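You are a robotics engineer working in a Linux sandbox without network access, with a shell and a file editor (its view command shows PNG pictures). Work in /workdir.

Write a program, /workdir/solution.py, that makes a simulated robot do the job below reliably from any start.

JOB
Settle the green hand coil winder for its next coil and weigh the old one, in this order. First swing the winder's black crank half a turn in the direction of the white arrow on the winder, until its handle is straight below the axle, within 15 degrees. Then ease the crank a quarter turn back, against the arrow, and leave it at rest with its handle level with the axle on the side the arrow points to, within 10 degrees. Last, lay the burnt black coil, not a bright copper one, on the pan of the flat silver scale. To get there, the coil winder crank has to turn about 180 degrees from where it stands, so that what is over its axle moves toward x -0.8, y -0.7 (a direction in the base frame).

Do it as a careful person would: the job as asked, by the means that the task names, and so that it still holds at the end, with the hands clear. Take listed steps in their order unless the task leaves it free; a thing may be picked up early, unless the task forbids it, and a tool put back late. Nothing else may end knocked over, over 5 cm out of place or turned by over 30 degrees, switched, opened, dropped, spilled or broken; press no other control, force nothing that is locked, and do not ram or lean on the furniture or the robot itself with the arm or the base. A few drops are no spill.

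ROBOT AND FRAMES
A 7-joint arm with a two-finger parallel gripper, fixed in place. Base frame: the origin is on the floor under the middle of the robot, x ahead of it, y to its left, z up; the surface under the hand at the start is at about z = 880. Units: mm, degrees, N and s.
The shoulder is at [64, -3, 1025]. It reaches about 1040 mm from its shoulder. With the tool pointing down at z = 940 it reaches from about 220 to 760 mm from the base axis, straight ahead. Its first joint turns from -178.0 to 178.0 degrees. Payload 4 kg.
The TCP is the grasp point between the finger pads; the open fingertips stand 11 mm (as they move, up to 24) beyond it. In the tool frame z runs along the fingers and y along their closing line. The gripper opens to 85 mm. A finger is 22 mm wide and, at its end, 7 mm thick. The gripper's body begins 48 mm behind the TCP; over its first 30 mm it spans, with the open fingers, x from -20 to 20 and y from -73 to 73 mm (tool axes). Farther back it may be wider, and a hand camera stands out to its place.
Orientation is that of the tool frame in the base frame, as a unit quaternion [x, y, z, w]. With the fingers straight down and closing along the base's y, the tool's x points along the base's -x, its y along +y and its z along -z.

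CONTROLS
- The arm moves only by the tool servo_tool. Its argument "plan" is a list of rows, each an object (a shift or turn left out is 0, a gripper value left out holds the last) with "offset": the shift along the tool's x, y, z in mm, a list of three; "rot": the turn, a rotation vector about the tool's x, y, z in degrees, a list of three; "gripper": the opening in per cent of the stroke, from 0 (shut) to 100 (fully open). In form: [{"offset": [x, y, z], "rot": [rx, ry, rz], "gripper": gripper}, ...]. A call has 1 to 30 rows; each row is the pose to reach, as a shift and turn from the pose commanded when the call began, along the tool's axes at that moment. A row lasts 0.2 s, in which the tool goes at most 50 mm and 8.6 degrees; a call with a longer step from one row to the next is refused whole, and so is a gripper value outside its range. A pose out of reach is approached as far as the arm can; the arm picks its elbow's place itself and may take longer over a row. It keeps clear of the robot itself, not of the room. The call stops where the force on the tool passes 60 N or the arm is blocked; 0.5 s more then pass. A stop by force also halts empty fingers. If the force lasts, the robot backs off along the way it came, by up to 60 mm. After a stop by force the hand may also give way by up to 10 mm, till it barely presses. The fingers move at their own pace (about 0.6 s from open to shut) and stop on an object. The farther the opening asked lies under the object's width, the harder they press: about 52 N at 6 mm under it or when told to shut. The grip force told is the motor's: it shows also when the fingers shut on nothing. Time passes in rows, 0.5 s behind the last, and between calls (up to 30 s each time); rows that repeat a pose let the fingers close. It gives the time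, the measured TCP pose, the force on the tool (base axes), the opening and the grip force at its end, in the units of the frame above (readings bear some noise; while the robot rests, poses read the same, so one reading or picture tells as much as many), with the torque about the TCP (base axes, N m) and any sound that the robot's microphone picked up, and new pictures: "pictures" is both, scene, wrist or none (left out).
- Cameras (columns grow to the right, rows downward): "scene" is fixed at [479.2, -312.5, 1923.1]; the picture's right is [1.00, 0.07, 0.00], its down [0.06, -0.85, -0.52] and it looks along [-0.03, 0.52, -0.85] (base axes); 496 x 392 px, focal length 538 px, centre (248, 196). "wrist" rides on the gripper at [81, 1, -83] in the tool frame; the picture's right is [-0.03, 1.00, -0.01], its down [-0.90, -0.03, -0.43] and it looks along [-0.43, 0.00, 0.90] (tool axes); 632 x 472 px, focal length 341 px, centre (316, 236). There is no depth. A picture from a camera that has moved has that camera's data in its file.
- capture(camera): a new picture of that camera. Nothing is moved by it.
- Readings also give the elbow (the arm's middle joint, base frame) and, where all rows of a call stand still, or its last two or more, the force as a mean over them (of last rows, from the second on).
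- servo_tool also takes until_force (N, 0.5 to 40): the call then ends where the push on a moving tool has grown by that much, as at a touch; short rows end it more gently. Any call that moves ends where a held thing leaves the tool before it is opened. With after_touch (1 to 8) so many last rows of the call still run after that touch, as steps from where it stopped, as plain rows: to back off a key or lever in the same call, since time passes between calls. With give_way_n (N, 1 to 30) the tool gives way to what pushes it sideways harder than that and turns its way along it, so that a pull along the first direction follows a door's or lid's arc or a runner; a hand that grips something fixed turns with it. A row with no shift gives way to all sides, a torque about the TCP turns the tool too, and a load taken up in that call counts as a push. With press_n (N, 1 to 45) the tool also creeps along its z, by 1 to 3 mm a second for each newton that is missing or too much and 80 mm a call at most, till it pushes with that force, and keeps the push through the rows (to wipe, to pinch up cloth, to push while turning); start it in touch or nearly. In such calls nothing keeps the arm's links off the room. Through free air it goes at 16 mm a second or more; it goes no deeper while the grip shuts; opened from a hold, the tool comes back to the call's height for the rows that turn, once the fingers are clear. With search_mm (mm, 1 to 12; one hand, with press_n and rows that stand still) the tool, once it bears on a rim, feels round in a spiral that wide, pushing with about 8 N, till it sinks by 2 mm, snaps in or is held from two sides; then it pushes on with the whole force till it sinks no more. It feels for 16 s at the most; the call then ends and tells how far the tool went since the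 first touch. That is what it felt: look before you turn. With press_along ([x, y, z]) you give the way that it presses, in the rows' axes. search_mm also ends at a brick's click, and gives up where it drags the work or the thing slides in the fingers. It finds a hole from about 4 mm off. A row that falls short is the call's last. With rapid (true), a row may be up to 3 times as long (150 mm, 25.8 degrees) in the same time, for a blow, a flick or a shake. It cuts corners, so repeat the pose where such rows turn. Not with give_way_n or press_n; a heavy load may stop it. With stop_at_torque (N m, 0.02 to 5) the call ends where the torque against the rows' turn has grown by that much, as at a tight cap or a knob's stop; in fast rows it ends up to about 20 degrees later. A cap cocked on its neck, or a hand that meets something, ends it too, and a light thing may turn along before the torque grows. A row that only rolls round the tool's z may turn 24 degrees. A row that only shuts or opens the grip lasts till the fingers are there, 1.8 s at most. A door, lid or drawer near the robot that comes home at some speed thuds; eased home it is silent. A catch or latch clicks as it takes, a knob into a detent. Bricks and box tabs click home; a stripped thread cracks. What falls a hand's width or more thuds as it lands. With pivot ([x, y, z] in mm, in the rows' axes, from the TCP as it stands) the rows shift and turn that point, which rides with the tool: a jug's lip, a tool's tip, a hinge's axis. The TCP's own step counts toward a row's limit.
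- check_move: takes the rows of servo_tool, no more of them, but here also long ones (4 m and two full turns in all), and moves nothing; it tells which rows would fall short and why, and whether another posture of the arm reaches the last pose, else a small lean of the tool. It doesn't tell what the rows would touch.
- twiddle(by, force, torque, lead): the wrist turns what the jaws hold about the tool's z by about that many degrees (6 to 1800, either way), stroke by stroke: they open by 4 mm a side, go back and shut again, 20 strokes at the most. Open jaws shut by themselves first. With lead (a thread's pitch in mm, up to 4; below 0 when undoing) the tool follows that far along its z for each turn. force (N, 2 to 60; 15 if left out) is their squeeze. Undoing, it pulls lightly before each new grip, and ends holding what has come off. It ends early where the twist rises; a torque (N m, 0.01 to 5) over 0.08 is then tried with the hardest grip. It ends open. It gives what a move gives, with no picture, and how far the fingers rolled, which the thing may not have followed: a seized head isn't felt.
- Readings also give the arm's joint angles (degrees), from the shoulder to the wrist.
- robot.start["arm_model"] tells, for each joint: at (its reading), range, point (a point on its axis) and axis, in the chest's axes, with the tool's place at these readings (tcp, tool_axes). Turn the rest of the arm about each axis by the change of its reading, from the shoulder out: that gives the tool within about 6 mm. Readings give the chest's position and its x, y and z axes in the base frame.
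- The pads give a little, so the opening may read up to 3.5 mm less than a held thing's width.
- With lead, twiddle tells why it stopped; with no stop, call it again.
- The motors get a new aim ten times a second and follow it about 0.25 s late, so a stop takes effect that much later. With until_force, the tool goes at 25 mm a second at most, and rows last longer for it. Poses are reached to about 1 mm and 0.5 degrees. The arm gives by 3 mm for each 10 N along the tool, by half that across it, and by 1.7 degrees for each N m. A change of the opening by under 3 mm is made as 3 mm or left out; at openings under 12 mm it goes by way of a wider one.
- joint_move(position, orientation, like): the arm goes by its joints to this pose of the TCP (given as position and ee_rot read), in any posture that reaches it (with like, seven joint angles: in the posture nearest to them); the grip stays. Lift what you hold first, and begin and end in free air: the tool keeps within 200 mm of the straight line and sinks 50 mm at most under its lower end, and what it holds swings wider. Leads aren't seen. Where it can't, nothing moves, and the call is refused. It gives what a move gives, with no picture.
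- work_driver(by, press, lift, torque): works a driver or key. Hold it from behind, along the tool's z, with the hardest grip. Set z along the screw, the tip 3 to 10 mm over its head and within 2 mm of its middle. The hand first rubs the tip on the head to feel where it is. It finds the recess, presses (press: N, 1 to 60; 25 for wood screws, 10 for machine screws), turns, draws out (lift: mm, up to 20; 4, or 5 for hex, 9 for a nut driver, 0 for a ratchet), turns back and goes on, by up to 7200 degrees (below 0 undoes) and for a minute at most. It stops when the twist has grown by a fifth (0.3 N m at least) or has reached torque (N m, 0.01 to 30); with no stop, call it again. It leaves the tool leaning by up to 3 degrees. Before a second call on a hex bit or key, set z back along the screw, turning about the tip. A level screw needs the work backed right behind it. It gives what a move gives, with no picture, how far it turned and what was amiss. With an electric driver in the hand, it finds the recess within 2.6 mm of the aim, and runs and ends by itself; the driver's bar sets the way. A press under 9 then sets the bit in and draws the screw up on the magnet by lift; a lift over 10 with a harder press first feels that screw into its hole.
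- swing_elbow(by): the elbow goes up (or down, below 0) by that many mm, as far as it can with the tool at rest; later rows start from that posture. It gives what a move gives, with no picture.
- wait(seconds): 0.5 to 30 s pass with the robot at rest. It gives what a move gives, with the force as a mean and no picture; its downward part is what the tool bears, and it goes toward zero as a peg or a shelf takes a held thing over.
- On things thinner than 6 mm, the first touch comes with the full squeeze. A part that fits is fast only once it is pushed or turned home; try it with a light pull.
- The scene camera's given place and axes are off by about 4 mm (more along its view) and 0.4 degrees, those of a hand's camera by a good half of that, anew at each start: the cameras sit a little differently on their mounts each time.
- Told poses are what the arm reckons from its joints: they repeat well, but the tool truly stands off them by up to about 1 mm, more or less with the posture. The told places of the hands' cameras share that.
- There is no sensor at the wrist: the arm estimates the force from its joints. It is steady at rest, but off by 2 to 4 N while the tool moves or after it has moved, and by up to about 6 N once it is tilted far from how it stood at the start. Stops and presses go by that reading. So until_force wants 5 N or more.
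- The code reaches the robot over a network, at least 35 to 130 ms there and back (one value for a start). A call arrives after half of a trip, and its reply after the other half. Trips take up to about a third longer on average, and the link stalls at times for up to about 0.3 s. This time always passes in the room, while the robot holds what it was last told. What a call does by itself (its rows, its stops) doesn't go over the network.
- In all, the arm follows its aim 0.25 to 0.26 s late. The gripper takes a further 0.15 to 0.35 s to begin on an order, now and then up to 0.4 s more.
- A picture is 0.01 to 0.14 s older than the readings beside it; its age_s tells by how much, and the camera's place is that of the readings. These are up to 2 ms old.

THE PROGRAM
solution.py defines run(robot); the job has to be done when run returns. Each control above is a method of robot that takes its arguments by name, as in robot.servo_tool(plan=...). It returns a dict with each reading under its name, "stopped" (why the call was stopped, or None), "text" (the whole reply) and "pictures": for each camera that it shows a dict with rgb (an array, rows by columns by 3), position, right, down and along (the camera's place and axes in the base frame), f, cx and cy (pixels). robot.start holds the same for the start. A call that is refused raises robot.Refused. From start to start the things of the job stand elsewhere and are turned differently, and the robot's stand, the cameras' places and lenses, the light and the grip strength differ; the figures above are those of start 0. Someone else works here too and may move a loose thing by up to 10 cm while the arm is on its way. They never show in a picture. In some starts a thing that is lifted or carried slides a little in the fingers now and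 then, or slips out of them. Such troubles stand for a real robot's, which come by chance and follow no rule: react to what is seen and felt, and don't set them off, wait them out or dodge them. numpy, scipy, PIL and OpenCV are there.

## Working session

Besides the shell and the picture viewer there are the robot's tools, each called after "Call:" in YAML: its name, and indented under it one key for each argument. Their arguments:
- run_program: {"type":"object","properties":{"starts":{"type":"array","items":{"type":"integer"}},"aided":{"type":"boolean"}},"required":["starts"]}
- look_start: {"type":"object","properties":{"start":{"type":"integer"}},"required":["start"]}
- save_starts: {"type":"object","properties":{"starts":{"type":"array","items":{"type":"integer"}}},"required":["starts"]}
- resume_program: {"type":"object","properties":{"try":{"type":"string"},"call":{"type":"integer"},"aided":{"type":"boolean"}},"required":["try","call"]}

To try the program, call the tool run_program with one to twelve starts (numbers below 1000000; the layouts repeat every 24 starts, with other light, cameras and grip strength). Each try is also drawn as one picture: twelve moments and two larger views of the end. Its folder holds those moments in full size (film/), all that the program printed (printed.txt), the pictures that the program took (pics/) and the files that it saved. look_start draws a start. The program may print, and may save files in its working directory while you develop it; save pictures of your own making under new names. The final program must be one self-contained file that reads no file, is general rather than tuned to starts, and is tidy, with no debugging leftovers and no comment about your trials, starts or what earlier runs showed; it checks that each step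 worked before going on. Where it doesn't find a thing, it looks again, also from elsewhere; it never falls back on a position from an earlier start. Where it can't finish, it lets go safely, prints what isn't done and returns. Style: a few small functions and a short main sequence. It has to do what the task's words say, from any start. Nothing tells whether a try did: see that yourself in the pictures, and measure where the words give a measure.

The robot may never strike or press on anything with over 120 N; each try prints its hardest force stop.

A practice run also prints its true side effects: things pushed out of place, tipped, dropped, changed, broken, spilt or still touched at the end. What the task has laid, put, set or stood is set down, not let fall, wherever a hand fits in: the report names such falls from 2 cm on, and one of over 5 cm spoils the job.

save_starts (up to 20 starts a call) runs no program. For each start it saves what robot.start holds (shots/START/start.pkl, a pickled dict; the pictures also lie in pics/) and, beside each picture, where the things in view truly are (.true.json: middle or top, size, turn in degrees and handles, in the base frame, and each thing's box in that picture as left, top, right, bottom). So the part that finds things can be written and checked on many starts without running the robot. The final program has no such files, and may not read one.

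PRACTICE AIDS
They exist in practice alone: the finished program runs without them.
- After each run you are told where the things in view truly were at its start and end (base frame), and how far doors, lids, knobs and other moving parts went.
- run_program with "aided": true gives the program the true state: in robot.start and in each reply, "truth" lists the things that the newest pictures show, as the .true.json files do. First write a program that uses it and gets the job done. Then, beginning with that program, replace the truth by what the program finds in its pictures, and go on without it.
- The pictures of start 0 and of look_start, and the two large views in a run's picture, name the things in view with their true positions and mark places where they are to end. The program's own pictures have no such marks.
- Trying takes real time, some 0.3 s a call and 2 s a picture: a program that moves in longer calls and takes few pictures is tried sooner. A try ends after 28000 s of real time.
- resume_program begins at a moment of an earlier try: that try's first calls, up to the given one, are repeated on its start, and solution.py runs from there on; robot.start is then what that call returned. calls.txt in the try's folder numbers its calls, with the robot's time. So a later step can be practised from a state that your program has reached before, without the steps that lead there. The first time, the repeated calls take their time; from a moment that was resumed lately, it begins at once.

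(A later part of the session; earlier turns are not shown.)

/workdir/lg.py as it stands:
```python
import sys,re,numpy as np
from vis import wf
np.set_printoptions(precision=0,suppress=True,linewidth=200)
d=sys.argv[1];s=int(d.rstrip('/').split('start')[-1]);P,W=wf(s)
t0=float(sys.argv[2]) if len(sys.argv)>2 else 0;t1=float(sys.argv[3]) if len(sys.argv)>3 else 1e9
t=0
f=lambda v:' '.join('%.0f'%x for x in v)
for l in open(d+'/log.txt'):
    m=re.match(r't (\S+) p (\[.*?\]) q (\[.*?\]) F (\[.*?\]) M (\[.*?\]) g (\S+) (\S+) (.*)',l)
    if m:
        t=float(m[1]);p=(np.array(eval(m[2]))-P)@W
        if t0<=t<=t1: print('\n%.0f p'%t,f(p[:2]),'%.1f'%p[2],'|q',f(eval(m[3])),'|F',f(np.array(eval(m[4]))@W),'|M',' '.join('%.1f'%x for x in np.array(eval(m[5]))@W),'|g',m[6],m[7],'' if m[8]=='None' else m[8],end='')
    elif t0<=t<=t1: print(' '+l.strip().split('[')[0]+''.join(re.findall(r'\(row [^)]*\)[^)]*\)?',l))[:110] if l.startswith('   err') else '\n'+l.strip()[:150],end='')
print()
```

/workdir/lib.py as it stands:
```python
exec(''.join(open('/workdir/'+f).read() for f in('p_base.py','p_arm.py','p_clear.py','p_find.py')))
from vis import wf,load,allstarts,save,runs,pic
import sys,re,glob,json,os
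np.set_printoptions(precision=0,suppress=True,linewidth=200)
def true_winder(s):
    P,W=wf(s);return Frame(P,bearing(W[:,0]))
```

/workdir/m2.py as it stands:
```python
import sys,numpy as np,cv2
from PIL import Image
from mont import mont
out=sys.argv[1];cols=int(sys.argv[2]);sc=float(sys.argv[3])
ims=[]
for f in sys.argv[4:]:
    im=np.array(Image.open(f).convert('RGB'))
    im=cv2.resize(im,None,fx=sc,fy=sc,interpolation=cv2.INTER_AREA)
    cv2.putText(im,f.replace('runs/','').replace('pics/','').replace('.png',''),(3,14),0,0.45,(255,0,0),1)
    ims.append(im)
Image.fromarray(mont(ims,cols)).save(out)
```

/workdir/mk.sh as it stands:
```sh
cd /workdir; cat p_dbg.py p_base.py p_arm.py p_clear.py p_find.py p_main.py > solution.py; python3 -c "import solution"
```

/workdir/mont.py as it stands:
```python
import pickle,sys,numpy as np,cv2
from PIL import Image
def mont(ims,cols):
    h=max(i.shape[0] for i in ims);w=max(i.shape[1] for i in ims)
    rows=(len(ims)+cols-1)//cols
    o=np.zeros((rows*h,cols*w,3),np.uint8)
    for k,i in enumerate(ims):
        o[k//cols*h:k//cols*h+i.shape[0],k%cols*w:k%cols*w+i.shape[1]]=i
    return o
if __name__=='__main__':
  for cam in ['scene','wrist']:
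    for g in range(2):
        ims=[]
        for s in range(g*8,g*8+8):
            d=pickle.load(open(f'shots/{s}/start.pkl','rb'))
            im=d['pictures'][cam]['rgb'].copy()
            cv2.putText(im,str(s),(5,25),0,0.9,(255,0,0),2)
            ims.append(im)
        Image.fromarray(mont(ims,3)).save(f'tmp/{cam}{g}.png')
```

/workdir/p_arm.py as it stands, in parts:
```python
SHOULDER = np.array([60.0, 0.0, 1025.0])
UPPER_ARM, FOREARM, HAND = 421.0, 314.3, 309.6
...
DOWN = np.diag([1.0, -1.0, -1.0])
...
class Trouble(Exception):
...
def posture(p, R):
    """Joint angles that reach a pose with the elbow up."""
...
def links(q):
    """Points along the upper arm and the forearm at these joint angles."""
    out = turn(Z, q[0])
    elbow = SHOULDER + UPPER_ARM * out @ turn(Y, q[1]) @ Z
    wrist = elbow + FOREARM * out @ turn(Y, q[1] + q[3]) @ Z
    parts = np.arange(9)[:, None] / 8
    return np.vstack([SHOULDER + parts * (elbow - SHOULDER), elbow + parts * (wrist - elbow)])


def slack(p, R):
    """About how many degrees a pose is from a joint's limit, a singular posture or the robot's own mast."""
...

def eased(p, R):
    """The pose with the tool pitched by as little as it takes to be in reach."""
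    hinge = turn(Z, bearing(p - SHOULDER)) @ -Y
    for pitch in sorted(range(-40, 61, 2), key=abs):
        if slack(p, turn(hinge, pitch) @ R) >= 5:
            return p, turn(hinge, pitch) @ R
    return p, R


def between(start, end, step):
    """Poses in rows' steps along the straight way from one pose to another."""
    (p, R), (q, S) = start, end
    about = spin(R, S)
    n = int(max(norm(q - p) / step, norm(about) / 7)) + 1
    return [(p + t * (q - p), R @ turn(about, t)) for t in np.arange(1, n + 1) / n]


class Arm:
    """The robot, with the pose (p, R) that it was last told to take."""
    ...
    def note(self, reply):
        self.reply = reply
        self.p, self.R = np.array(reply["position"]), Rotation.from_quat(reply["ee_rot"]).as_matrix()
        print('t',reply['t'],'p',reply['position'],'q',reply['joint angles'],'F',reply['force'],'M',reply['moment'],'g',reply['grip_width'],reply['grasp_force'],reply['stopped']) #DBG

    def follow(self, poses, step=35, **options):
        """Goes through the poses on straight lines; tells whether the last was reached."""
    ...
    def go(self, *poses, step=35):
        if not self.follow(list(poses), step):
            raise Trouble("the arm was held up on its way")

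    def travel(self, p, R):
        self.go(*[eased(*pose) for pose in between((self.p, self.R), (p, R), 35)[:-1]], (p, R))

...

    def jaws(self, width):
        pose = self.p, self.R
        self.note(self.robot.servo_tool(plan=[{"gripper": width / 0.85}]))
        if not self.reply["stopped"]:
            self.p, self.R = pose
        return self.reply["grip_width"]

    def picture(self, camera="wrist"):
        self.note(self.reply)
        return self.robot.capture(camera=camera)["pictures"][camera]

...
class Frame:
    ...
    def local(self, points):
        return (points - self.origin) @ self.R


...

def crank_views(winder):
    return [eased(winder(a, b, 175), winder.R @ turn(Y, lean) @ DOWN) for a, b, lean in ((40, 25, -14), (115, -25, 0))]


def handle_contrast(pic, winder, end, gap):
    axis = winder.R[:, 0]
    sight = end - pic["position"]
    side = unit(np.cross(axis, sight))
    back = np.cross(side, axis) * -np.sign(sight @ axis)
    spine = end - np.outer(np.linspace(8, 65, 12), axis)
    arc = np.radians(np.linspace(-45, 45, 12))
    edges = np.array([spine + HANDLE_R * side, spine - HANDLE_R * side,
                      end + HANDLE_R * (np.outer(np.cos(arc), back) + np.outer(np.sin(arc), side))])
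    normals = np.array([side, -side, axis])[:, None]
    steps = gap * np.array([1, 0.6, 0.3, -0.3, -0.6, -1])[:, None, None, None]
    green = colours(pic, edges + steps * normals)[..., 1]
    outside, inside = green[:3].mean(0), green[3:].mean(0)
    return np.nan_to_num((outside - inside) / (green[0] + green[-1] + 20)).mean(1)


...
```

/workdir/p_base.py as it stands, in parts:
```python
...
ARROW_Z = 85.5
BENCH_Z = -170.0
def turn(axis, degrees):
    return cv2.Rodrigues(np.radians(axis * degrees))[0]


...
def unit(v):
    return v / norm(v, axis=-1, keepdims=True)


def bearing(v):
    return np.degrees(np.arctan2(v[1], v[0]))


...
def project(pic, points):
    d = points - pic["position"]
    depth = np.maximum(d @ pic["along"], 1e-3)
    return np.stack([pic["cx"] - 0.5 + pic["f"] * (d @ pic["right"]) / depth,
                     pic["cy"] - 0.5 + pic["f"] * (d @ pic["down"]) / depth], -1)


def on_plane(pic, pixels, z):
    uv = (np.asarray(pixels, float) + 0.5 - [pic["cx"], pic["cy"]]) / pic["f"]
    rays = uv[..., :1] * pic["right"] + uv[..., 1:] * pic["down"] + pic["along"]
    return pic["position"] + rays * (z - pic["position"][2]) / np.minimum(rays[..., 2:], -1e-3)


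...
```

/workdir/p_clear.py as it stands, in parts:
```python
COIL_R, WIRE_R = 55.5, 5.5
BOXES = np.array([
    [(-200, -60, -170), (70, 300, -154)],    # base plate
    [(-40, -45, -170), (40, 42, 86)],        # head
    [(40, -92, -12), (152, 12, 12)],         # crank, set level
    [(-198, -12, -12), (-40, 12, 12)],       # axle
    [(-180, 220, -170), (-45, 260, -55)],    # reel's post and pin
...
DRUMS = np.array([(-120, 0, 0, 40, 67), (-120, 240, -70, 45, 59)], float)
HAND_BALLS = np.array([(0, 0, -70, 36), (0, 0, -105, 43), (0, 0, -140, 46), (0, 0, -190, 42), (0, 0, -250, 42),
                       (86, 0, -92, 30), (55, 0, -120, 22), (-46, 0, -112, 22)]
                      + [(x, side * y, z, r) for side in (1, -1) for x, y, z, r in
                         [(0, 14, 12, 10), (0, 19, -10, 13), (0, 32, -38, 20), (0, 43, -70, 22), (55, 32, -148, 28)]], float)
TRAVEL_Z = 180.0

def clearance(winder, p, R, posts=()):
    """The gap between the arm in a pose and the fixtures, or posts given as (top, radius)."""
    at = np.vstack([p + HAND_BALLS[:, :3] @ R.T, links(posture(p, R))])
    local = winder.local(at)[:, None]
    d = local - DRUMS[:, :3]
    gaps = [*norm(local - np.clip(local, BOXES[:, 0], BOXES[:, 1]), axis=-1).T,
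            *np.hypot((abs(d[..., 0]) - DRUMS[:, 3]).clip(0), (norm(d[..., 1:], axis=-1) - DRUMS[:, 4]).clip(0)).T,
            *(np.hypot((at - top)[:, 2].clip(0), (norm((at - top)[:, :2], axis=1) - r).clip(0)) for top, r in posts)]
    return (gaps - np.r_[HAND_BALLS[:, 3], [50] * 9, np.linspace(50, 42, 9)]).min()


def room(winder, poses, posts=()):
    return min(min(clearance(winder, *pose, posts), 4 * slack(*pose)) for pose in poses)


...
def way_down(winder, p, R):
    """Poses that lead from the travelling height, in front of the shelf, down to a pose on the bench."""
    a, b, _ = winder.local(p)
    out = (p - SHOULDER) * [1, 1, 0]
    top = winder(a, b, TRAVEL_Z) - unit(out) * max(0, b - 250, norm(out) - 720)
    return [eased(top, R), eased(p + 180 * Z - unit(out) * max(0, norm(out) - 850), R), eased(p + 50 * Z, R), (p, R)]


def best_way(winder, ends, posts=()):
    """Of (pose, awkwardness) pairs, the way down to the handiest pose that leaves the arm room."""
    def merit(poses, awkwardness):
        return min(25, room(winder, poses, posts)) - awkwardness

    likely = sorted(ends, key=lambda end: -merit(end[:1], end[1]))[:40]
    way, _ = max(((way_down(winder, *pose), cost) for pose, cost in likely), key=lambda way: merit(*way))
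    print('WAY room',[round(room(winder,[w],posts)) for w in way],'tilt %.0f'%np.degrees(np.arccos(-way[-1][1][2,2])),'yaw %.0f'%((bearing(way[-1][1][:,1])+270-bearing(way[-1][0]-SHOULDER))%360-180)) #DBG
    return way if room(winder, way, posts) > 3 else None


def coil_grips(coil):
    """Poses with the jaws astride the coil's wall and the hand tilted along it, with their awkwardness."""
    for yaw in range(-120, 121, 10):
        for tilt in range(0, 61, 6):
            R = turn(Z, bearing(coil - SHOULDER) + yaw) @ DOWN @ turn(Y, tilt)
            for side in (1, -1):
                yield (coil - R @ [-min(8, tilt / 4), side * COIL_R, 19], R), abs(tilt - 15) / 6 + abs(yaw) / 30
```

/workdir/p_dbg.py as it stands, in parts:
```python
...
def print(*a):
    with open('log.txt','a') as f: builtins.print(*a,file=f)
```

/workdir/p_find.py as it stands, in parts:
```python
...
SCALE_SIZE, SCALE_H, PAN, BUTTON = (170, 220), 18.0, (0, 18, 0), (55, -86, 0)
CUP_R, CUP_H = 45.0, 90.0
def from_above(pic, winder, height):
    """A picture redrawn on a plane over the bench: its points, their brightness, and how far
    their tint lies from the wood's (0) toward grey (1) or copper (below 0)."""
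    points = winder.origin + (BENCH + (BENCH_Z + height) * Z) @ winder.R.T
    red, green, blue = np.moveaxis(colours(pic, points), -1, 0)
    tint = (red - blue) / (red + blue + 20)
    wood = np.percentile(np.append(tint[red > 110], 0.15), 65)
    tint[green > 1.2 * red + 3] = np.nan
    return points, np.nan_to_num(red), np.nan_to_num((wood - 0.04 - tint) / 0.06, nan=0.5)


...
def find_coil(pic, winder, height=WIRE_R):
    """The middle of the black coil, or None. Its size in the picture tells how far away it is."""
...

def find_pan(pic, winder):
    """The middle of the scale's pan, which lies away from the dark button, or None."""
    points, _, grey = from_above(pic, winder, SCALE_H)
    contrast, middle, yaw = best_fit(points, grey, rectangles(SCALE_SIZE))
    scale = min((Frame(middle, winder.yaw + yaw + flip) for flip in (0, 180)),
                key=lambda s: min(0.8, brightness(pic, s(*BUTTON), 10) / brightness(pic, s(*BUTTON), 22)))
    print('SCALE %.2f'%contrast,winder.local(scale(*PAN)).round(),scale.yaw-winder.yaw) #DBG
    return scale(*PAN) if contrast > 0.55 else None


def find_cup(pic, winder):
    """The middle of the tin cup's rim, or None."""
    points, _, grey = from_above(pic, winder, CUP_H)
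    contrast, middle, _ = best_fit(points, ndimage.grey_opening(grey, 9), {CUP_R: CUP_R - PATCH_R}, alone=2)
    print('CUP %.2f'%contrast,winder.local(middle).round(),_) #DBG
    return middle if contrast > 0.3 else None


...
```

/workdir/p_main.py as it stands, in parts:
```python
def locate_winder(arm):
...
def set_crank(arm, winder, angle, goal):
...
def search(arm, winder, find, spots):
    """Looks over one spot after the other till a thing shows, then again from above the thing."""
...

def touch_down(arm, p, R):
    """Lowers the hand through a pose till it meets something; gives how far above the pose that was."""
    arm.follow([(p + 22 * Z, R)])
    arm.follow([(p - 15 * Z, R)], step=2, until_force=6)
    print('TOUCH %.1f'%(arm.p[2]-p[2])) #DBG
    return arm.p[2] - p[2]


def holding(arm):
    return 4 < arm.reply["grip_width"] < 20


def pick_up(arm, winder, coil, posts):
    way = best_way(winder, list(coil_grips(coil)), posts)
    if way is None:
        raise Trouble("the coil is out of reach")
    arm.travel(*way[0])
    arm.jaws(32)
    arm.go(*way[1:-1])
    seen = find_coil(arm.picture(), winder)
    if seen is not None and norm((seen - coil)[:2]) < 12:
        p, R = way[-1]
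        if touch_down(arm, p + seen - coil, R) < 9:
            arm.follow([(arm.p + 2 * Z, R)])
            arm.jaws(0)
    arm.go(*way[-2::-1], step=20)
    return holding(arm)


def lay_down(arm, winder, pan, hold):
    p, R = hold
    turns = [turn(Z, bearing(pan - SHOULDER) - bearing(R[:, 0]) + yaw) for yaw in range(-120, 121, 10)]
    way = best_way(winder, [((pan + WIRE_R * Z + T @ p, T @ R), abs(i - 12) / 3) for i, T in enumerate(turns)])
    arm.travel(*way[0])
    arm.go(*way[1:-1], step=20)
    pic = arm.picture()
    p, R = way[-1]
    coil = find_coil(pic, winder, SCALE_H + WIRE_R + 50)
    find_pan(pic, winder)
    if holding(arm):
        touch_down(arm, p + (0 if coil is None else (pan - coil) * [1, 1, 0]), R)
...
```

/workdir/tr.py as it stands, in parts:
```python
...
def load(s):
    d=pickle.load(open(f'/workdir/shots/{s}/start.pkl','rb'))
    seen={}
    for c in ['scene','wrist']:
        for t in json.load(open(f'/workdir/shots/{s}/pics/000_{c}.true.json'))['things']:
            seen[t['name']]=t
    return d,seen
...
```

```bash
cd /workdir && python3 - <<'EOF'
s=open('p_arm.py').read()
a=s.index('def eased');b=s.index('def between')
s=s[:a]+'''def first_in_reach(poses):
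    """The first of the poses that the arm takes with ease, else the least strained."""
    tried = []
    for pose in poses:
        if slack(*pose) >= 5:
            return pose
        tried.append(pose)
    return max(tried, key=lambda pose: slack(*pose))


def eased(p, R):
    """The pose with the tool pitched by as little as it takes to be in reach."""
    hinge = turn(Z, bearing(p - SHOULDER)) @ -Y
    return first_in_reach((p, turn(hinge, pitch) @ R) for pitch in sorted(range(-40, 61, 2), key=abs))


'''+s[b:]
a=s.index('def crank_views');b=s.index('def handle_contrast')
s=s[:a]+'''def crank_views(winder):
    """Two poses from which the hand's camera sees both the arrow and the handle."""
    def view(a, lean, roll):
        return winder(*turn(X, roll) @ [a, -8, 90] + ARROW_Z * Z), winder.R @ turn(X, roll) @ turn(Y, lean) @ DOWN

    return [first_in_reach(view(a, lean, roll) for a, lean in places for roll in (0, 5, -5, 10, 15, 20, 25, 30, 35))
            for places in ([(30, -25), (42, -14), (50, -6)], [(115, 0)])]


'''+s[b:]
open('p_arm.py','w').write(s)
s=open('p_clear.py').read()
s=s.replace('''def clearance(winder, p, R, posts=()):
    """The gap between the arm in a pose and the fixtures, or posts given as (top, radius)."""
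    at = np.vstack([p + HAND_BALLS[:, :3] @ R.T,''','''def clearance(winder, p, R, posts=(), hand=HAND_BALLS):
    """The gap between the arm in a pose and the fixtures, or posts given as (top, radius)."""
    at = np.vstack([p + hand[:, :3] @ R.T,''').replace("np.r_[HAND_BALLS[:, 3]","np.r_[hand[:, 3]")
s=s.replace('''def room(winder, poses, posts=()):
    return min(min(clearance(winder, *pose, posts), 4''','''def room(winder, poses, posts=(), hand=HAND_BALLS):
    return min(min(clearance(winder, *pose, posts, hand), 4''')
s=s.replace("eased(p + 50 * Z, R), (p, R)]","(p + 30 * Z, R), (p, R)]")
s+='''

def way_across(winder, start, end, posts, hand):
    """A way from one pose to another that keeps as low as the things below allow, and away from the crank."""
    a, b, _ = winder.local((start[0] + end[0]) / 2)
    detour = np.clip(170 - b, 0, norm(end[0] - start[0]) / 4) * winder.R[:, 1]
    line = [start, *between(start, end, 25)]
    line = [(p * [1, 1, 0] + np.sin(np.pi * i / (len(line) - 1)) * detour, R) for i, (p, R) in enumerate(line)]
    levels = np.arange(end[0][2], winder.origin[2] + TRAVEL_Z, 15)
    heights = [max(levels, key=lambda z: min(28, room(winder, [eased(p + z * Z, R)], posts, hand)) - z / 100)
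               for p, R in line]
    print('ACROSS',[round(z-winder.origin[2]) for z in heights]) #DBG
    return [eased(p + z * Z, R) for (p, R), z in zip(line, ndimage.maximum_filter(heights, 3))] + [end]
'''
open('p_clear.py','w').write(s)
s=open('p_find.py').read()
s=s.replace("return points, np.nan_to_num(red),","return points, np.nan_to_num(green),")
s=s.replace("def find_pan(pic, winder):","def find_pan(pic, winder, least=0.55):").replace("scale(*PAN) if contrast > 0.55","scale(*PAN) if contrast > least")
open('p_find.py','w').write(s)
s=open('p_main.py').read()
s=s[:s.index('def touch_down')]+'''def touch_down(arm, p, R):
    """Lowers the hand through a pose till it meets something."""
    arm.follow([(p + 22 * Z, R), (p - 15 * Z, R)], step=3, until_force=7)
    print('TOUCH %.1f'%(arm.p[2]-p[2])) #DBG


def holding(arm):
    return 4 < arm.reply["grip_width"] < 20 and "left the tool" not in str(arm.reply["stopped"])


def rise(arm, winder):
    arm.follow(way_down(winder, arm.p, arm.R)[-2::-1], step=25)


def pick_up(arm, winder, coil, posts):
    way = best_way(winder, list(coil_grips(coil)), posts)
    if way is None:
        raise Trouble("the coil is out of reach")
    arm.travel(*way[0])
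    arm.jaws(32)
    arm.go(*way[1:-1])
    seen = find_coil(arm.picture(), winder)
    if seen is not None and norm((seen - coil)[:2]) < 15:
        p, R = way[-1]
        touch_down(arm, p + seen - coil, R)
        arm.jaws(0)
        held = find_coil(arm.picture(), winder)
        if holding(arm) and held is not None:
            return held
        arm.jaws(32)


CIRCLE = np.array([turn(Z, a) @ X for a in range(0, 360, 15)])


def lay_down(arm, winder, coil, pan, posts):
    hoop = (coil + COIL_R * CIRCLE - arm.p) @ arm.R
    hand = np.vstack([HAND_BALLS, np.c_[hoop, [8] * len(hoop)]])
    ahead = bearing(pan - SHOULDER) - bearing(arm.R[:, 0])
    turns = {yaw: turn(Z, ahead + yaw) for yaw in range(-120, 121, 10)}
    ends = [((pan + WIRE_R * Z + T @ (arm.p - coil), T @ arm.R), (abs(yaw) + abs(ahead + yaw) / 2) / 30) for yaw, T in turns.items()]
    p, R = best_way(winder, ends)[-1]
    way = way_across(winder, (arm.p, arm.R), (p + 40 * Z, R), posts, hand)
    if DROP: #DBG
        k=DROP.pop(0); arm.follow(way[:1+int(np.argmin([abs(winder.local(q+S@hoop.mean(0))[0]-k) for q,S in way]))],step=45); print('DROP',k,winder.local(arm.p+arm.R@hoop.mean(0)).round()); arm.jaws(40); arm.robot.wait(seconds=3); return #DBG
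    if arm.follow(way, step=45):
        pic = arm.picture()
        find_coil(pic, winder, SCALE_H + WIRE_R + 40) #DBG
        seen = find_pan(pic, winder, 0.3)
        if seen is not None and 8 < norm(seen - pan) < 130:
            p = p + seen - pan
            arm.follow([(p + 40 * Z, R)])
        if holding(arm):
            touch_down(arm, p, R)
            arm.jaws(30)


DROP = [] #DBG
def run(robot):
    arm = Arm(robot)
    winder, angle = locate_winder(arm)
    for goal in (180, 90):
        angle = set_crank(arm, winder, angle, goal)
    spots = [winder(a, b, BENCH_Z) for a, b in ((-300, 320), (-350, 30), (0, 200), (360, 90), (330, 350))]
    pan, _ = search(arm, winder, find_pan, spots[3:] + spots[:3])
    coil = spots[0]
    for _ in range(8):
        coil, pic = search(arm, winder, find_coil, [coil] + spots)
        coil = on_plane(pic, project(pic, coil), np.clip(coil[2], *(winder.origin[2] + BENCH_Z + WIRE_R + np.array([0, SCALE_H]))))
        if norm((coil - pan)[:2]) < 8:
            print('DONE', (coil - pan).round(1))
            return
        cup = find_cup(pic, winder)
        posts = [] if cup is None else [(cup, CUP_R)]
        held = pick_up(arm, winder, coil, posts)
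        if held is not None:
            lay_down(arm, winder, held, pan, posts)
        coil = np.array([*arm.p[:2], coil[2]])
        rise(arm, winder)
        arm.jaws(85)
'''
open('p_main.py','w').write(s)
EOF
sh mk.sh; python3 - <<'EOF'
from lib import *
for s in range(24):
    w=true_winder(s)
    print(s,[(w.local(p).round().astype(int).tolist(),round(slack(p,R))) for p,R in crank_views(w)],end='\n' if s%2 else ' ')
EOF
cat > sm.py <<'EOF'
import sys,glob,re
for d in sorted(glob.glob('/workdir/runs/'+sys.argv[1]+'*'),key=lambda d:int(d.split('start')[-1])):
    o=[]
    for l in open(d+'/log.txt'):
        if l.startswith('t '):
            if 'left the tool' in l: o.append('LOST')
            elif 'stopped' in l and 'as much as was asked' not in l: o.append('STOP:'+l.split('stopped')[1][:50])
        elif l.startswith('   err'):
            if 'out of reach' in l: o.append('SHORT:'+re.search(r'\(row[^;]*',l)[0])
        elif l.startswith('HANDLE'): o.append('H'+l.split('ang ')[1].split()[0])
        elif l.startswith(('COIL','SCALE','CUP','BRUSH')): o.append({'CO':'c','SC':'s','CU':'u','BR':'b'}[l[:2]]+l.split()[1].lstrip('0'))
        elif l.startswith('WAY'): o.append('W%d/%s/%s'%(min(eval(re.search(r'\[.*\]',l)[0])),l.split()[-3],l.split()[-1]))
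        elif l.startswith('TOUCH'): o.append('T'+l.split()[1])
        elif not l.startswith(('WINDER','ACROSS','TRUE')): o.append(re.sub(' +',' ',l.strip())[:90])
    print(d.split('start')[-1]+':',' '.join(o))
EOF
```

```text
0 [([30, -8, 176], 6), ([115, -8, 176], 8)] 1 [([30, -8, 176], 14), ([115, -8, 176], 9)]
2 [([30, -8, 176], 12), ([115, -31, 170], 14)] 3 [([30, -24, 173], 7), ([115, -8, 175], 12)]
4 [([30, -31, 170], 5), ([115, -16, 174], 8)] 5 [([30, -8, 176], 16), ([115, -8, 176], 5)]
6 [([30, -16, 174], 9), ([115, -16, 174], 10)] 7 [([30, -8, 175], 13), ([115, -16, 174], 11)]
8 [([30, -8, 176], 11), ([115, -8, 176], 8)] 9 [([50, -8, 176], 5), ([115, -8, 176], 8)]
10 [([30, -24, 173], 10), ([115, -8, 175], 8)] 11 [([30, -8, 176], 9), ([115, -16, 174], 7)]
12 [([30, -8, 176], 9), ([115, -16, 174], 8)] 13 [([42, -8, 176], 7), ([115, -8, 176], 10)]
14 [([30, -45, 164], 5), ([115, -8, 176], 11)] 15 [([50, -8, 176], 3), ([115, -8, 176], 9)]
16 [([30, -16, 174], 7), ([115, -8, 176], 9)] 17 [([30, -8, 175], 17), ([115, -16, 174], 12)]
18 [([42, -24, 173], 7), ([115, -8, 175], 8)] 19 [([30, -38, 167], 11), ([115, -38, 167], 24)]
20 [([30, -8, 176], 11), ([115, -8, 176], 8)] 21 [([42, -8, 176], 7), ([115, -8, 176], 8)]
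22 [([30, -16, 174], 9), ([115, -8, 176], 6)] 23 [([30, -24, 173], 15), ([115, -31, 170], 12)]
```

Call:
run_program:
  starts: [15,0,11,10,22,19]

```text
start 15: the program ran to its end; ended at 129 s after 70 calls; force stops 0; side effects: none; picture: runs/017_start15/film.png
truly, at the start (base frame, mm): coil winder crank middle [142.0, 412.0, 1055.0], turned to 0.0 degrees (shut 0.0, open 360.0); burnt black coil middle [272.0, 758.0, 884.0], turned 76.0 degrees; wire scale pan top [505.0, 62.0, 897.0], turned -45.0 degrees; wire scale middle [492.0, 49.0, 888.0], turned -45.0 degrees
truly, at the end (base frame, mm): coil winder crank middle [137.0, 408.0, 1049.0], turned to 88.1 degrees (shut 0.0, open 360.0); burnt black coil middle [503.0, 62.0, 902.0], turned -8.0 degrees; wire scale pan top [505.0, 62.0, 897.0], turned -45.0 degrees; wire scale middle [492.0, 49.0, 888.0], turned -45.0 degrees; wire scale tare button middle [470.0, -50.0, 898.0], slid to -0.0 (shut 0.0, open 2.0)
truly, parts that move: coil winder crank turns from 0 (shut) to 360 (open) degrees: 0 at the start, 0 to 178.8 on the way, 88.1 at the end; winder wire reel turns from 0 (shut) to 360 (open) degrees: 0 at the start, 0 to 178.8 on the way, 88.1 at the end; wire scale tare button slides from 0 (shut) to 2 (open) mm: -0 at the start, -0 to -0 on the way, -0 at the end; left side bench drawer slides from 0 (shut) to 415 (open) mm: 0 at the start, 0 to 0 on the way, 0 at the end; right side bench drawer slides from 0 (shut) to 415 (open) mm: 0 at the start, 0 to 0 on the way, 0 at the end

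start 0: the program ran to its end; ended at 140 s after 79 calls; force stops 0; side effects: none; picture: runs/017_start0/film.png
truly, at the start (base frame, mm): coil winder crank middle [271.0, 377.0, 1056.0], turned to 0.0 degrees (shut 0.0, open 360.0); burnt black coil middle [541.0, 696.0, 885.0], turned 120.0 degrees; wire scale pan top [699.0, 72.0, 897.0], turned -67.0 degrees; turn counter hand middle [303.0, 275.0, 1093.0], turned to 0.0 degrees (shut 0.0, open 360.0); winder wire reel middle [436.0, 552.0, 980.0], turned to 0.0 degrees (shut 0.0, open 360.0)
truly, at the end (base frame, mm): coil winder crank middle [266.0, 373.0, 1050.0], turned to 89.3 degrees (shut 0.0, open 360.0); burnt black coil middle [700.0, 70.0, 903.0], turned 90.0 degrees; wire scale pan top [699.0, 72.0, 897.0], turned -67.0 degrees; wire scale tare button middle [625.0, -20.0, 899.0], slid to -0.0 (shut 0.0, open 2.0); wire scale middle [682.0, 64.0, 888.0], turned -67.0 degrees; baking oven door middle [907.0, -316.0, 1344.0], turned to 0.0 degrees (shut 0.0, open 110.0)
truly, parts that move: coil winder crank turns from 0 (shut) to 360 (open) degrees: 0 at the start, 0 to 179.9 on the way, 89.3 at the end; turn counter hand turns from 0 (shut) to 360 (open) degrees: 0 at the start, 0 to 0 on the way, 0 at the end; winder wire reel turns from 0 (shut) to 360 (open) degrees: 0 at the start, 0 to 179.9 on the way, 89.3 at the end; wire scale tare button slides from 0 (shut) to 2 (open) mm: -0 at the start, -0 to -0 on the way, -0 at the end; baking oven door turns from 0 (shut) to 110 (open) degrees: 0 at the start, 0 to 0 on the way, 0 at the end

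start 11: the program ran to its end; ended at 148 s after 70 calls; force stops 0; side effects: none; picture: runs/017_start11/film.png
truly, at the start (base frame, mm): coil winder crank middle [546.0, 3.0, 1053.0], turned to 0.0 degrees (shut 0.0, open 360.0); burnt black coil middle [594.0, 169.0, 882.0], turned -102.0 degrees; wire scale pan top [575.0, -412.0, 894.0], turned -100.0 degrees; wire scale tare button middle [463.0, -447.0, 895.0], slid to -0.0 (shut 0.0, open 2.0)
truly, at the end (base frame, mm): coil winder crank middle [540.0, 4.0, 1046.0], turned to 90.9 degrees (shut 0.0, open 360.0); burnt black coil middle [579.0, -410.0, 900.0], turned -134.0 degrees; wire scale pan top [575.0, -412.0, 894.0], turned -100.0 degrees; wire scale middle [558.0, -408.0, 885.0], turned -100.0 degrees; wire scale tare button middle [463.0, -447.0, 895.0], slid to -0.0 (shut 0.0, open 2.0)
truly, parts that move: coil winder crank turns from 0 (shut) to 360 (open) degrees: 0 at the start, -0.7 to 179.9 on the way, 90.9 at the end; wire scale tare button slides from 0 (shut) to 2 (open) mm: -0 at the start, -0 to -0 on the way, -0 at the end; winder wire reel turns from 0 (shut) to 360 (open) degrees: 0 at the start, -0.7 to 179.9 on the way, 90.9 at the end; turn counter hand turns from 0 (shut) to 360 (open) degrees: 0 at the start, 0 to 1.8 on the way, 1.8 at the end; left side bench drawer slides from 0 (shut) to 415 (open) mm: 0 at the start, 0 to 0 on the way, 0 at the end; right side bench drawer slides from 0 (shut) to 415 (open) mm: 0 at the start, 0 to 0 on the way, 0 at the end

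start 10: the program crashed; ended at 100 s after 57 calls; force stops 0; side effects: none; picture: runs/017_start10/film.png
truly, at the start (base frame, mm): coil winder crank middle [437.0, 249.0, 1061.0], turned to 0.0 degrees (shut 0.0, open 360.0); burnt black coil middle [856.0, 482.0, 890.0], turned 50.0 degrees; wire scale pan top [612.0, -247.0, 903.0], turned -99.0 degrees; turn counter hand middle [402.0, 148.0, 1098.0], turned to 0.0 degrees (shut 0.0, open 360.0); winder wire reel middle [674.0, 291.0, 985.0], turned to 0.0 degrees (shut 0.0, open 360.0)
truly, at the end (base frame, mm): coil winder crank middle [430.0, 248.0, 1055.0], turned to 90.7 degrees (shut 0.0, open 360.0); burnt black coil middle [856.0, 482.0, 890.0], turned 50.0 degrees; wire scale pan top [612.0, -247.0, 903.0], turned -99.0 degrees; winder wire reel middle [674.0, 291.0, 985.0], turned to 90.7 degrees (shut 0.0, open 360.0); tin varnish cup middle [685.0, 656.0, 930.0], turned 77.0 degrees; varnish brush middle [456.0, 558.0, 893.0], turned 120.0 degrees
truly, parts that move: coil winder crank turns from 0 (shut) to 360 (open) degrees: 0 at the start, -0.4 to 178.4 on the way, 90.7 at the end; turn counter hand turns from 0 (shut) to 360 (open) degrees: 0 at the start, 0 to 0.9 on the way, 0.9 at the end; winder wire reel turns from 0 (shut) to 360 (open) degrees: 0 at the start, -0.4 to 178.4 on the way, 90.7 at the end; wire scale tare button slides from 0 (shut) to 2 (open) mm: -0 at the start, -0 to -0 on the way, -0 at the end
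Traceback (most recent call last):
  File "solution.py", line 596, in run
    held = pick_up(arm, winder, coil, posts)
  File "solution.py", line 542, in pick_up
    arm.go(*way[1:-1])
    ~~~~~~^^^^^^^^^^^^
  File "solution.py", line 198, in go
    raise Trouble("the arm was held up on its way")
<run_path>.Trouble: the arm was held up on its way

start 22: the program crashed; ended at 99 s after 57 calls; force stops 0; side effects: winder crank is still touched; picture: runs/017_start22/film.png
truly, at the start (base frame, mm): coil winder crank middle [476.0, 208.0, 1057.0], turned to 0.0 degrees (shut 0.0, open 360.0); burnt black coil middle [867.0, 521.0, 886.0], turned -21.0 degrees; wire scale pan top [618.0, -287.0, 899.0], turned -67.0 degrees; wire scale tare button middle [544.0, -379.0, 900.0], slid to -0.0 (shut 0.0, open 2.0); wire scale middle [601.0, -294.0, 890.0], turned -67.0 degrees
truly, at the end (base frame, mm): coil winder crank middle [470.0, 208.0, 1050.0], turned to 94.7 degrees (shut 0.0, open 360.0); burnt black coil middle [867.0, 521.0, 886.0], turned -21.0 degrees; wire scale pan top [618.0, -287.0, 899.0], turned -67.0 degrees; winder wire reel middle [713.0, 253.0, 981.0], turned to 94.7 degrees (shut 0.0, open 360.0); tin varnish cup middle [646.0, 630.0, 926.0], turned 57.0 degrees; varnish brush middle [511.0, 433.0, 889.0], turned -141.0 degrees
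truly, parts that move: coil winder crank turns from 0 (shut) to 360 (open) degrees: 0 at the start, 0 to 177.8 on the way, 94.7 at the end; wire scale tare button slides from 0 (shut) to 2 (open) mm: -0 at the start, -0 to -0 on the way, -0 at the end; winder wire reel turns from 0 (shut) to 360 (open) degrees: 0 at the start, 0 to 177.8 on the way, 94.7 at the end; turn counter hand turns from 0 (shut) to 360 (open) degrees: 0 at the start, 0 to 1.8 on the way, 0.9 at the end
Traceback (most recent call last):
  File "solution.py", line 596, in run
    held = pick_up(arm, winder, coil, posts)
  File "solution.py", line 542, in pick_up
    arm.go(*way[1:-1])
    ~~~~~~^^^^^^^^^^^^
  File "solution.py", line 198, in go
    raise Trouble("the arm was held up on its way")
<run_path>.Trouble: the arm was held up on its way

start 19: the program ran to its end; ended at 129 s after 70 calls; force stops 0; side effects: none; picture: runs/017_start19/film.png
truly, at the start (base frame, mm): coil winder crank middle [325.0, 637.0, 1052.0], turned to 0.0 degrees (shut 0.0, open 360.0); burnt black coil middle [186.0, 736.0, 881.0], turned -10.0 degrees; wire scale pan top [685.0, 413.0, 894.0], turned -39.0 degrees
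truly, at the end (base frame, mm): coil winder crank middle [321.0, 632.0, 1046.0], turned to 92.2 degrees (shut 0.0, open 360.0); burnt black coil middle [684.0, 412.0, 899.0], turned -48.0 degrees; wire scale pan top [685.0, 413.0, 894.0], turned -39.0 degrees; wire scale middle [674.0, 399.0, 885.0], turned -39.0 degrees; wire scale tare button middle [662.0, 297.0, 895.0], slid to -0.0 (shut 0.0, open 2.0)
truly, parts that move: coil winder crank turns from 0 (shut) to 360 (open) degrees: 0 at the start, 0 to 178.5 on the way, 92.2 at the end; winder wire reel turns from 0 (shut) to 360 (open) degrees: 0 at the start, 0 to 178.5 on the way, 92.2 at the end; turn counter hand turns from 0 (shut) to 360 (open) degrees: 0 at the start, 0 to 1.8 on the way, 0.9 at the end; wire scale tare button slides from 0 (shut) to 2 (open) mm: -0 at the start, -0 to -0 on the way, -0 at the end; left side bench drawer slides from 0 (shut) to 415 (open) mm: 0 at the start, 0 to 0 on the way, 0 at the end; vice jaw slides from 0 (shut) to 80 (open) mm: -0 at the start, -0 to -0 on the way, -0 at the end
```

```bash
cd /workdir && python3 sm.py 017
```

```text
0: H-0.1 H-179.6 H90.1 s.92 c.79 c.77 u.58 W22/42/-24 c.28 c.79 c.80 u.00 W23/42/4 c.55 T-0.4 c.49 W39/42/15 c.26 s.50 T7.2 c.83 DONE [1.5 0.2 0.1]
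10: H-0.5 H178.7 H94.2 s.85 c.74 c.71 u.76 W5/48/-17
11: H0.0 H-179.6 H90.3 s.86 c.79 c.80 u.15 W45/12/-6 c.57 T6.3 c.51 W47/12/5 c.50 s.62 T-3.3 c.83 DONE [ 2.6 1.6 -4. ]
15: H-0.9 H178.8 H89.7 s.85 s.84 c.74 u.36 W27/18/16 c.59 T2.7 c.57 W78/18/-7 c.47 s.56 T-3.6 c.84 DONE [-0.3 1. -4. ]
19: H-0.7 H178.4 H91.9 s.87 c.40 c.80 u.15 W25/18/-4 c.59 T3.3 c.45 W40/18/-4 c.40 s.44 T-2.7 c.86 DONE [ 1.6 -1.2 0.2]
22: H-0.4 H178.2 H89.2 s.92 c.76 c.79 u.55 W3/60/-38 STOP: in row 11: the arm was blocked (upper arm on some
```

```bash
cd /workdir && python3 lg.py runs/017_start10 94 | cut -c1-260; python3 lg.py runs/017_start22 93 | cut -c1-260; tail -1 runs/017_start10/log.txt | cut -c1-600; tail -1 runs/017_start22/log.txt | cut -c1-100; grep HANDLE runs/017_start10/log.txt; python3 m2.py tmp/a.png 3 1 runs/017_start{10,22}/film/11*  $(ls runs/017_start10/pics/*wrist.png | sed -n 6p)
```

```text
96 p -167 265 178.2 |q 22 30 -27 54 42 59 -39 |F -1 1 -2 |M 0.4 -0.0 -0.3 |g 85.2 0.0  err 0.2 0.2 
98 p -167 265 178.6 |q 23 30 -27 54 42 59 -39 |F -1 2 -2 |M 0.4 -0.0 -0.4 |g 32.0 0.2 
100 p -244 433 -109.3 |q 29 65 -20 36 52 41 -48 |F -3 -0 -2 |M 0.5 -0.1 -0.6 |g 32.0 0.0  err 8.7 0.7 

94 p -234 220 178.3 |q 44 32 -9 58 61 64 -73 |F -0 1 -0 |M -0.2 0.1 0.1 |g 85.2 0.1  err 1.4 0.1 
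96 p -234 219 178.0 |q 44 32 -9 58 61 64 -73 |F -0 -0 -0 |M -0.0 0.3 0.1 |g 31.5 0.1 
99 p -318 396 -109.4 |q 43 78 -7 16 62 56 -71 |F -1 1 1 |M -0.1 0.1 -0.0 |g 31.5 0.2 stopped in row 11: the arm was blocked (upper arm on something outside); the commanded pose is now the measured one err 12.4 0.7 
   err 8.7 0.7 [ 34.  64.   0.  37.  29.  36. -39.] t: 100.3 position: [857.0, 428.5, 945.7] ee_rot: [0.907, 0.088, 0.41, -0.04] force: [-0.5, 3.2, -2.4] moment: [-0.02, -0.47, -0.57] grip_width: 32.0 grasp_force: 0.0 joint angles: [28.6, 65.4, -20.0, 36.3, 52.5, 40.8, -47.5] elbow: [398.0, 177.0, 1202.0] joints allow a turn about the tool's z of: [140.0, -220.0] the upper arm leant on something, up to 24 N chest position: [-0.4, 0.2, 1024.7] chest axes: [[1.0, 0.0001, 0.0005], [-0.0001, 1.0, -0.0001], [-0.0005, 0.0001, 1.0]]
   err 12.4 0.7 [ 44.  80.   0.  12.  54.  56. -70.] 
HANDLE [149.1   0.7  80.8] ang -0.5 [array([0.56, 0.6 , 0.49]), array([0.2 , 0.24, 0.37])]
HANDLE [149.3  -1.8 -78.7] ang 178.7 [array([0.54, 0.55, 0.4 ]), array([0.57, 0.6 , 0.53])]
HANDLE [151.  -80.1  -5.8] ang 94.2 [array([0.6 , 0.52, 0.12]), array([0.58, 0.48, 0.44])]
```

View /workdir/tmp/a.png

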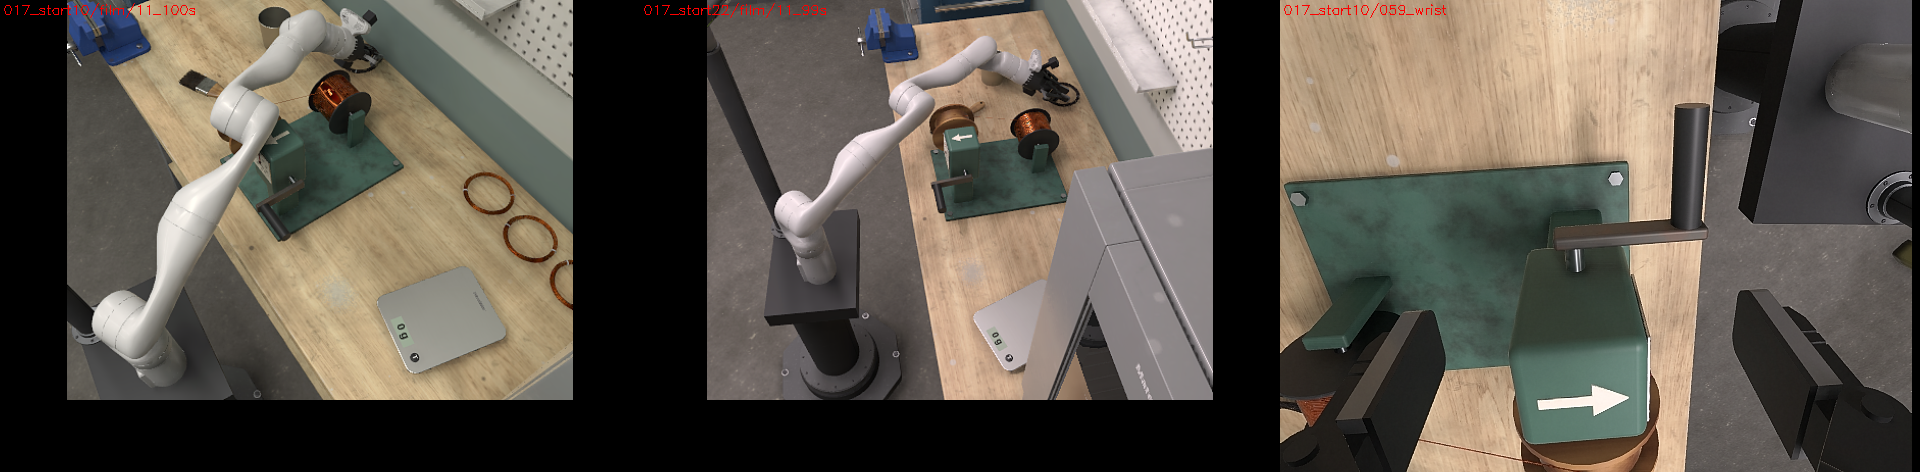

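```bash
cd /workdir && cat > t_sw.py <<'EOF'
from lib import *
def gaps(winder,at,radii,posts=()):
    local = winder.local(at)[:, None]
    d = local - DRUMS[:, :3]
    g = [*norm(local - np.clip(local, BOXES[:, 0], BOXES[:, 1]), axis=-1).T,
            *np.hypot((abs(d[..., 0]) - DRUMS[:, 3]).clip(0), (norm(d[..., 1:], axis=-1) - DRUMS[:, 4]).clip(0)).T,
            *(np.hypot((at - top)[:, 2].clip(0), (norm((at - top)[:, :2], axis=1) - r).clip(0)) for top, r in posts)]
    return (np.array(g)-radii).min()
def armballs(e,w):
    n=unit(np.cross(e-SHOULDER,w-e))
    at=np.vstack([np.linspace(SHOULDER,e,9),np.linspace(e,w,9),e+30*n,e-30*n]);return at,np.r_[[48]*9,np.linspace(48,40,9),50,50]
def clr(winder,p,R,sw,posts=()):
    L=links(posture(p,R));w=L[-1];e=SHOULDER+turn(unit(w-SHOULDER),-sw)@(L[8]-SHOULDER)
    at,r=armballs(e,w)
    return min(gaps(winder,at,r,posts),gaps(winder,p+HAND_BALLS[:,:3]@R.T,HAND_BALLS[:,3],posts))
if __name__=='__main__':
  for s,q in((10,[28.6, 65.4, -20.0, 36.3]),(22,[43,78,-7,16])):
    A=turn(Z,q[0])@turn(Y,q[1]);e=SHOULDER+A@Z*UPPER_ARM;w=e+A@turn(Z,-q[2])@turn(Y,q[3])@Z*FOREARM
    print('contact case',gaps(true_winder(s),*armballs(e,w)),true_winder(s).local(e))
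  for s,cup in((10,[685,656,975]),(22,[646,630,971])):
    w=true_winder(s);c=np.array(load(s)[1]['burnt black coil']['centre']);posts=[(np.array(cup),46)]
    G=[g for g,_ in coil_grips(c) if slack(*g)>0]
    D=[]
    for yaw in range(-70,41,10):
      for tilt in range(20,76,3):
        for dirn in(-40,-20,0,20):
          R=turn(Z,bearing(c-SHOULDER)+yaw)@DOWN@turn(Y,tilt);tip=c-turn(Z,bearing(c-SHOULDER)+dirn)@X*32
          if slack(tip-22*R[:,2],R)>0: D.append((tip-22*R[:,2],R))
    for name,S in(('grip',G),('drag',D)):
      o=[]
      for sw in(-20,0,15,30,45,60,80):
        g=max(S,key=lambda g:clr(w,*g,sw,posts))
        o.append('sw%d: %.0f t%.0f y%.0f sl%.0f'%(sw,clr(w,*g,sw,posts),np.degrees(np.arccos(-g[1][2,2])),bearing(g[1][:,2])-bearing(c-SHOULDER),slack(*g)))
      print(s,name,' | '.join(o))
EOF
python3 t_sw.py
```

```text
contact case -0.07509838836566018 [-36. -46. 145.]
contact case -11.225697499366262 [-181. -107.   62.]
10 grip sw-20: -5 t54 y0 sl10 | sw0: 6 t48 y-20 sl28 | sw15: 4 t48 y10 sl23 | sw30: 6 t60 y-20 sl25 | sw45: 10 t60 y-40 sl29 | sw60: 12 t60 y-40 sl29 | sw80: 17 t60 y-20 sl25
10 drag sw-20: 13 t47 y-10 sl21 | sw0: 22 t44 y-10 sl26 | sw15: 20 t41 y-0 sl30 | sw30: 36 t71 y-40 sl29 | sw45: 52 t74 y-40 sl30 | sw60: 54 t68 y-40 sl28 | sw80: 55 t65 y-40 sl26
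22 grip sw-20: -17 t60 y-10 sl16 | sw0: 8 t60 y-10 sl16 | sw15: 26 t60 y-10 sl16 | sw30: 34 t60 y-10 sl16 | sw45: 41 t60 y-10 sl16 | sw60: 46 t60 y-40 sl10 | sw80: 52 t60 y-40 sl10
22 drag sw-20: 4 t62 y-30 sl30 | sw0: 35 t65 y-30 sl33 | sw15: 50 t59 y-30 sl27 | sw30: 58 t62 y-30 sl31 | sw45: 61 t65 y-20 sl22 | sw60: 64 t71 y-20 sl26 | sw80: 72 t74 y-20 sl29
```

```bash
cd /workdir && python3 - <<'EOF'
s=open('p_arm.py').read()
s=s.replace('''    return [first_in_reach(view(a, lean, roll) for a, lean in places for roll in (0, 5, -5, 10, 15, 20, 25, 30, 35))
            for places in ([(30, -25), (42, -14), (50, -6)], [(115, 0)])]''','''    return [first_in_reach(view(*place, roll) for place in ((30, -25), (42, -14), (50, -6)) for roll in range(0, 31, 5)),
            first_in_reach(view(115, 0, roll) for roll in range(30, -1, -5))]''')
s=s.replace('''    return np.vstack([SHOULDER + parts * (elbow - SHOULDER), elbow + parts * (wrist - elbow)])''','''    return np.vstack([SHOULDER + parts * (elbow - SHOULDER), elbow + 30 * out @ Y, elbow - 30 * out @ Y,
                      elbow + parts * (wrist - elbow)])''')
s=s.replace('''    def jaws(self''','''    def lift_elbow(self):
        self.note(self.robot.swing_elbow(by=150))

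    def jaws(self''')
open('p_arm.py','w').write(s)
s=open('p_clear.py').read()
s=s.replace("[50] * 9, np.linspace(50, 42, 9)","[50] * 11, np.linspace(48, 40, 9)").replace("posts) > 3 else None","posts) > 13 else None")
s+='''

def nearer_place(winder, coil, posts, farthest):
    """The place nearest to the robot to which the coil can slide without meeting anything."""
    def free(place):
        track = np.linspace(coil, place, 12)[3:]
        local = winder.local(track)[:, :2]
        gaps = [norm(local - np.clip(local, *BOXES[0, :, :2]), axis=1),
                *(norm((track - top)[:, :2], axis=1) - r for top, r in posts)]
        return np.min(gaps) - COIL_R

    places = [coil + length * turn(Z, winder.yaw + way) @ X for length in range(80, farthest + 1, 20) for way in range(-150, -29, 5)]
    return max(places, key=lambda place: 10 * min(30, free(place)) - norm(place - SHOULDER))


def coil_hooks(coil, goal):
    """Poses with the shut fingertips inside the coil, with their awkwardness."""
    for yaw in range(-50, 31, 10):
        for tilt in range(20, 63, 3):
            R = turn(Z, bearing(coil - SHOULDER) + yaw) @ DOWN @ turn(Y, tilt)
            yield (coil + 28 * unit(goal - coil) - R @ [-min(8, tilt / 4), 0, 19], R), tilt / 20
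'''
open('p_clear.py','w').write(s)
s=open('p_main.py').read()
s=s.replace('''def pick_up(arm, winder, coil, posts):
    way = best_way(winder, list(coil_grips(coil)), posts)
    if way is None:
        raise Trouble("the coil is out of reach")
    arm.travel(*way[0])
    arm.jaws(32)
    arm.go(*way[1:-1])
''','''def come_over(arm, way, width):
    arm.travel(*way[0])
    arm.lift_elbow()
    arm.jaws(width)
    arm.go(*way[1:-1], step=25)


def drag_nearer(arm, winder, coil, posts):
    goal = nearer_place(winder, coil, posts, 180)
    way = best_way(winder, list(coil_hooks(coil, goal)), posts)
    if way is None:
        raise Trouble("the coil is out of reach")
    come_over(arm, way, 0)
    seen = find_coil(arm.picture(), winder)
    if seen is not None and norm((seen - coil)[:2]) < 15:
        touch_down(arm, *way[-1])
        track = between((arm.p + 2 * Z, arm.R), (arm.p + 2 * Z + goal - coil + 12 * unit(goal - coil), arm.R), 10)
        print('DRAG',winder.local(goal).round(),[round(room(winder,[t],posts)) for t in track[::2]]) #DBG
        arm.follow(track[:1] + list(takewhile(lambda pose: room(winder, [pose], posts) > 10, track)))


def pick_up(arm, winder, coil, posts):
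    way = best_way(winder, list(coil_grips(coil)), posts)
    if way is None:
        return drag_nearer(arm, winder, coil, posts)
    come_over(arm, way, 32)
''')
open('p_main.py','w').write(s)
s=open('p_base.py').read()
open('p_base.py','w').write("from itertools import takewhile\n\n"+s)
EOF
sed -i "s/if 'out of reach' in l: o.append/if 'leant' in l: o.append('LEANT')\n            if 'out of reach' in l: o.append/" sm.py
sed -i "s/reply\['grasp_force'\],reply\['stopped'\]) #DBG/reply['grasp_force'],reply['stopped']); [print('NOTE',l) for l in reply['text'].splitlines() if 'leant' in l or 'heard' in l or 'sound' in l] #DBG/" p_arm.py; sh mk.sh
```

```text
(no output)
```

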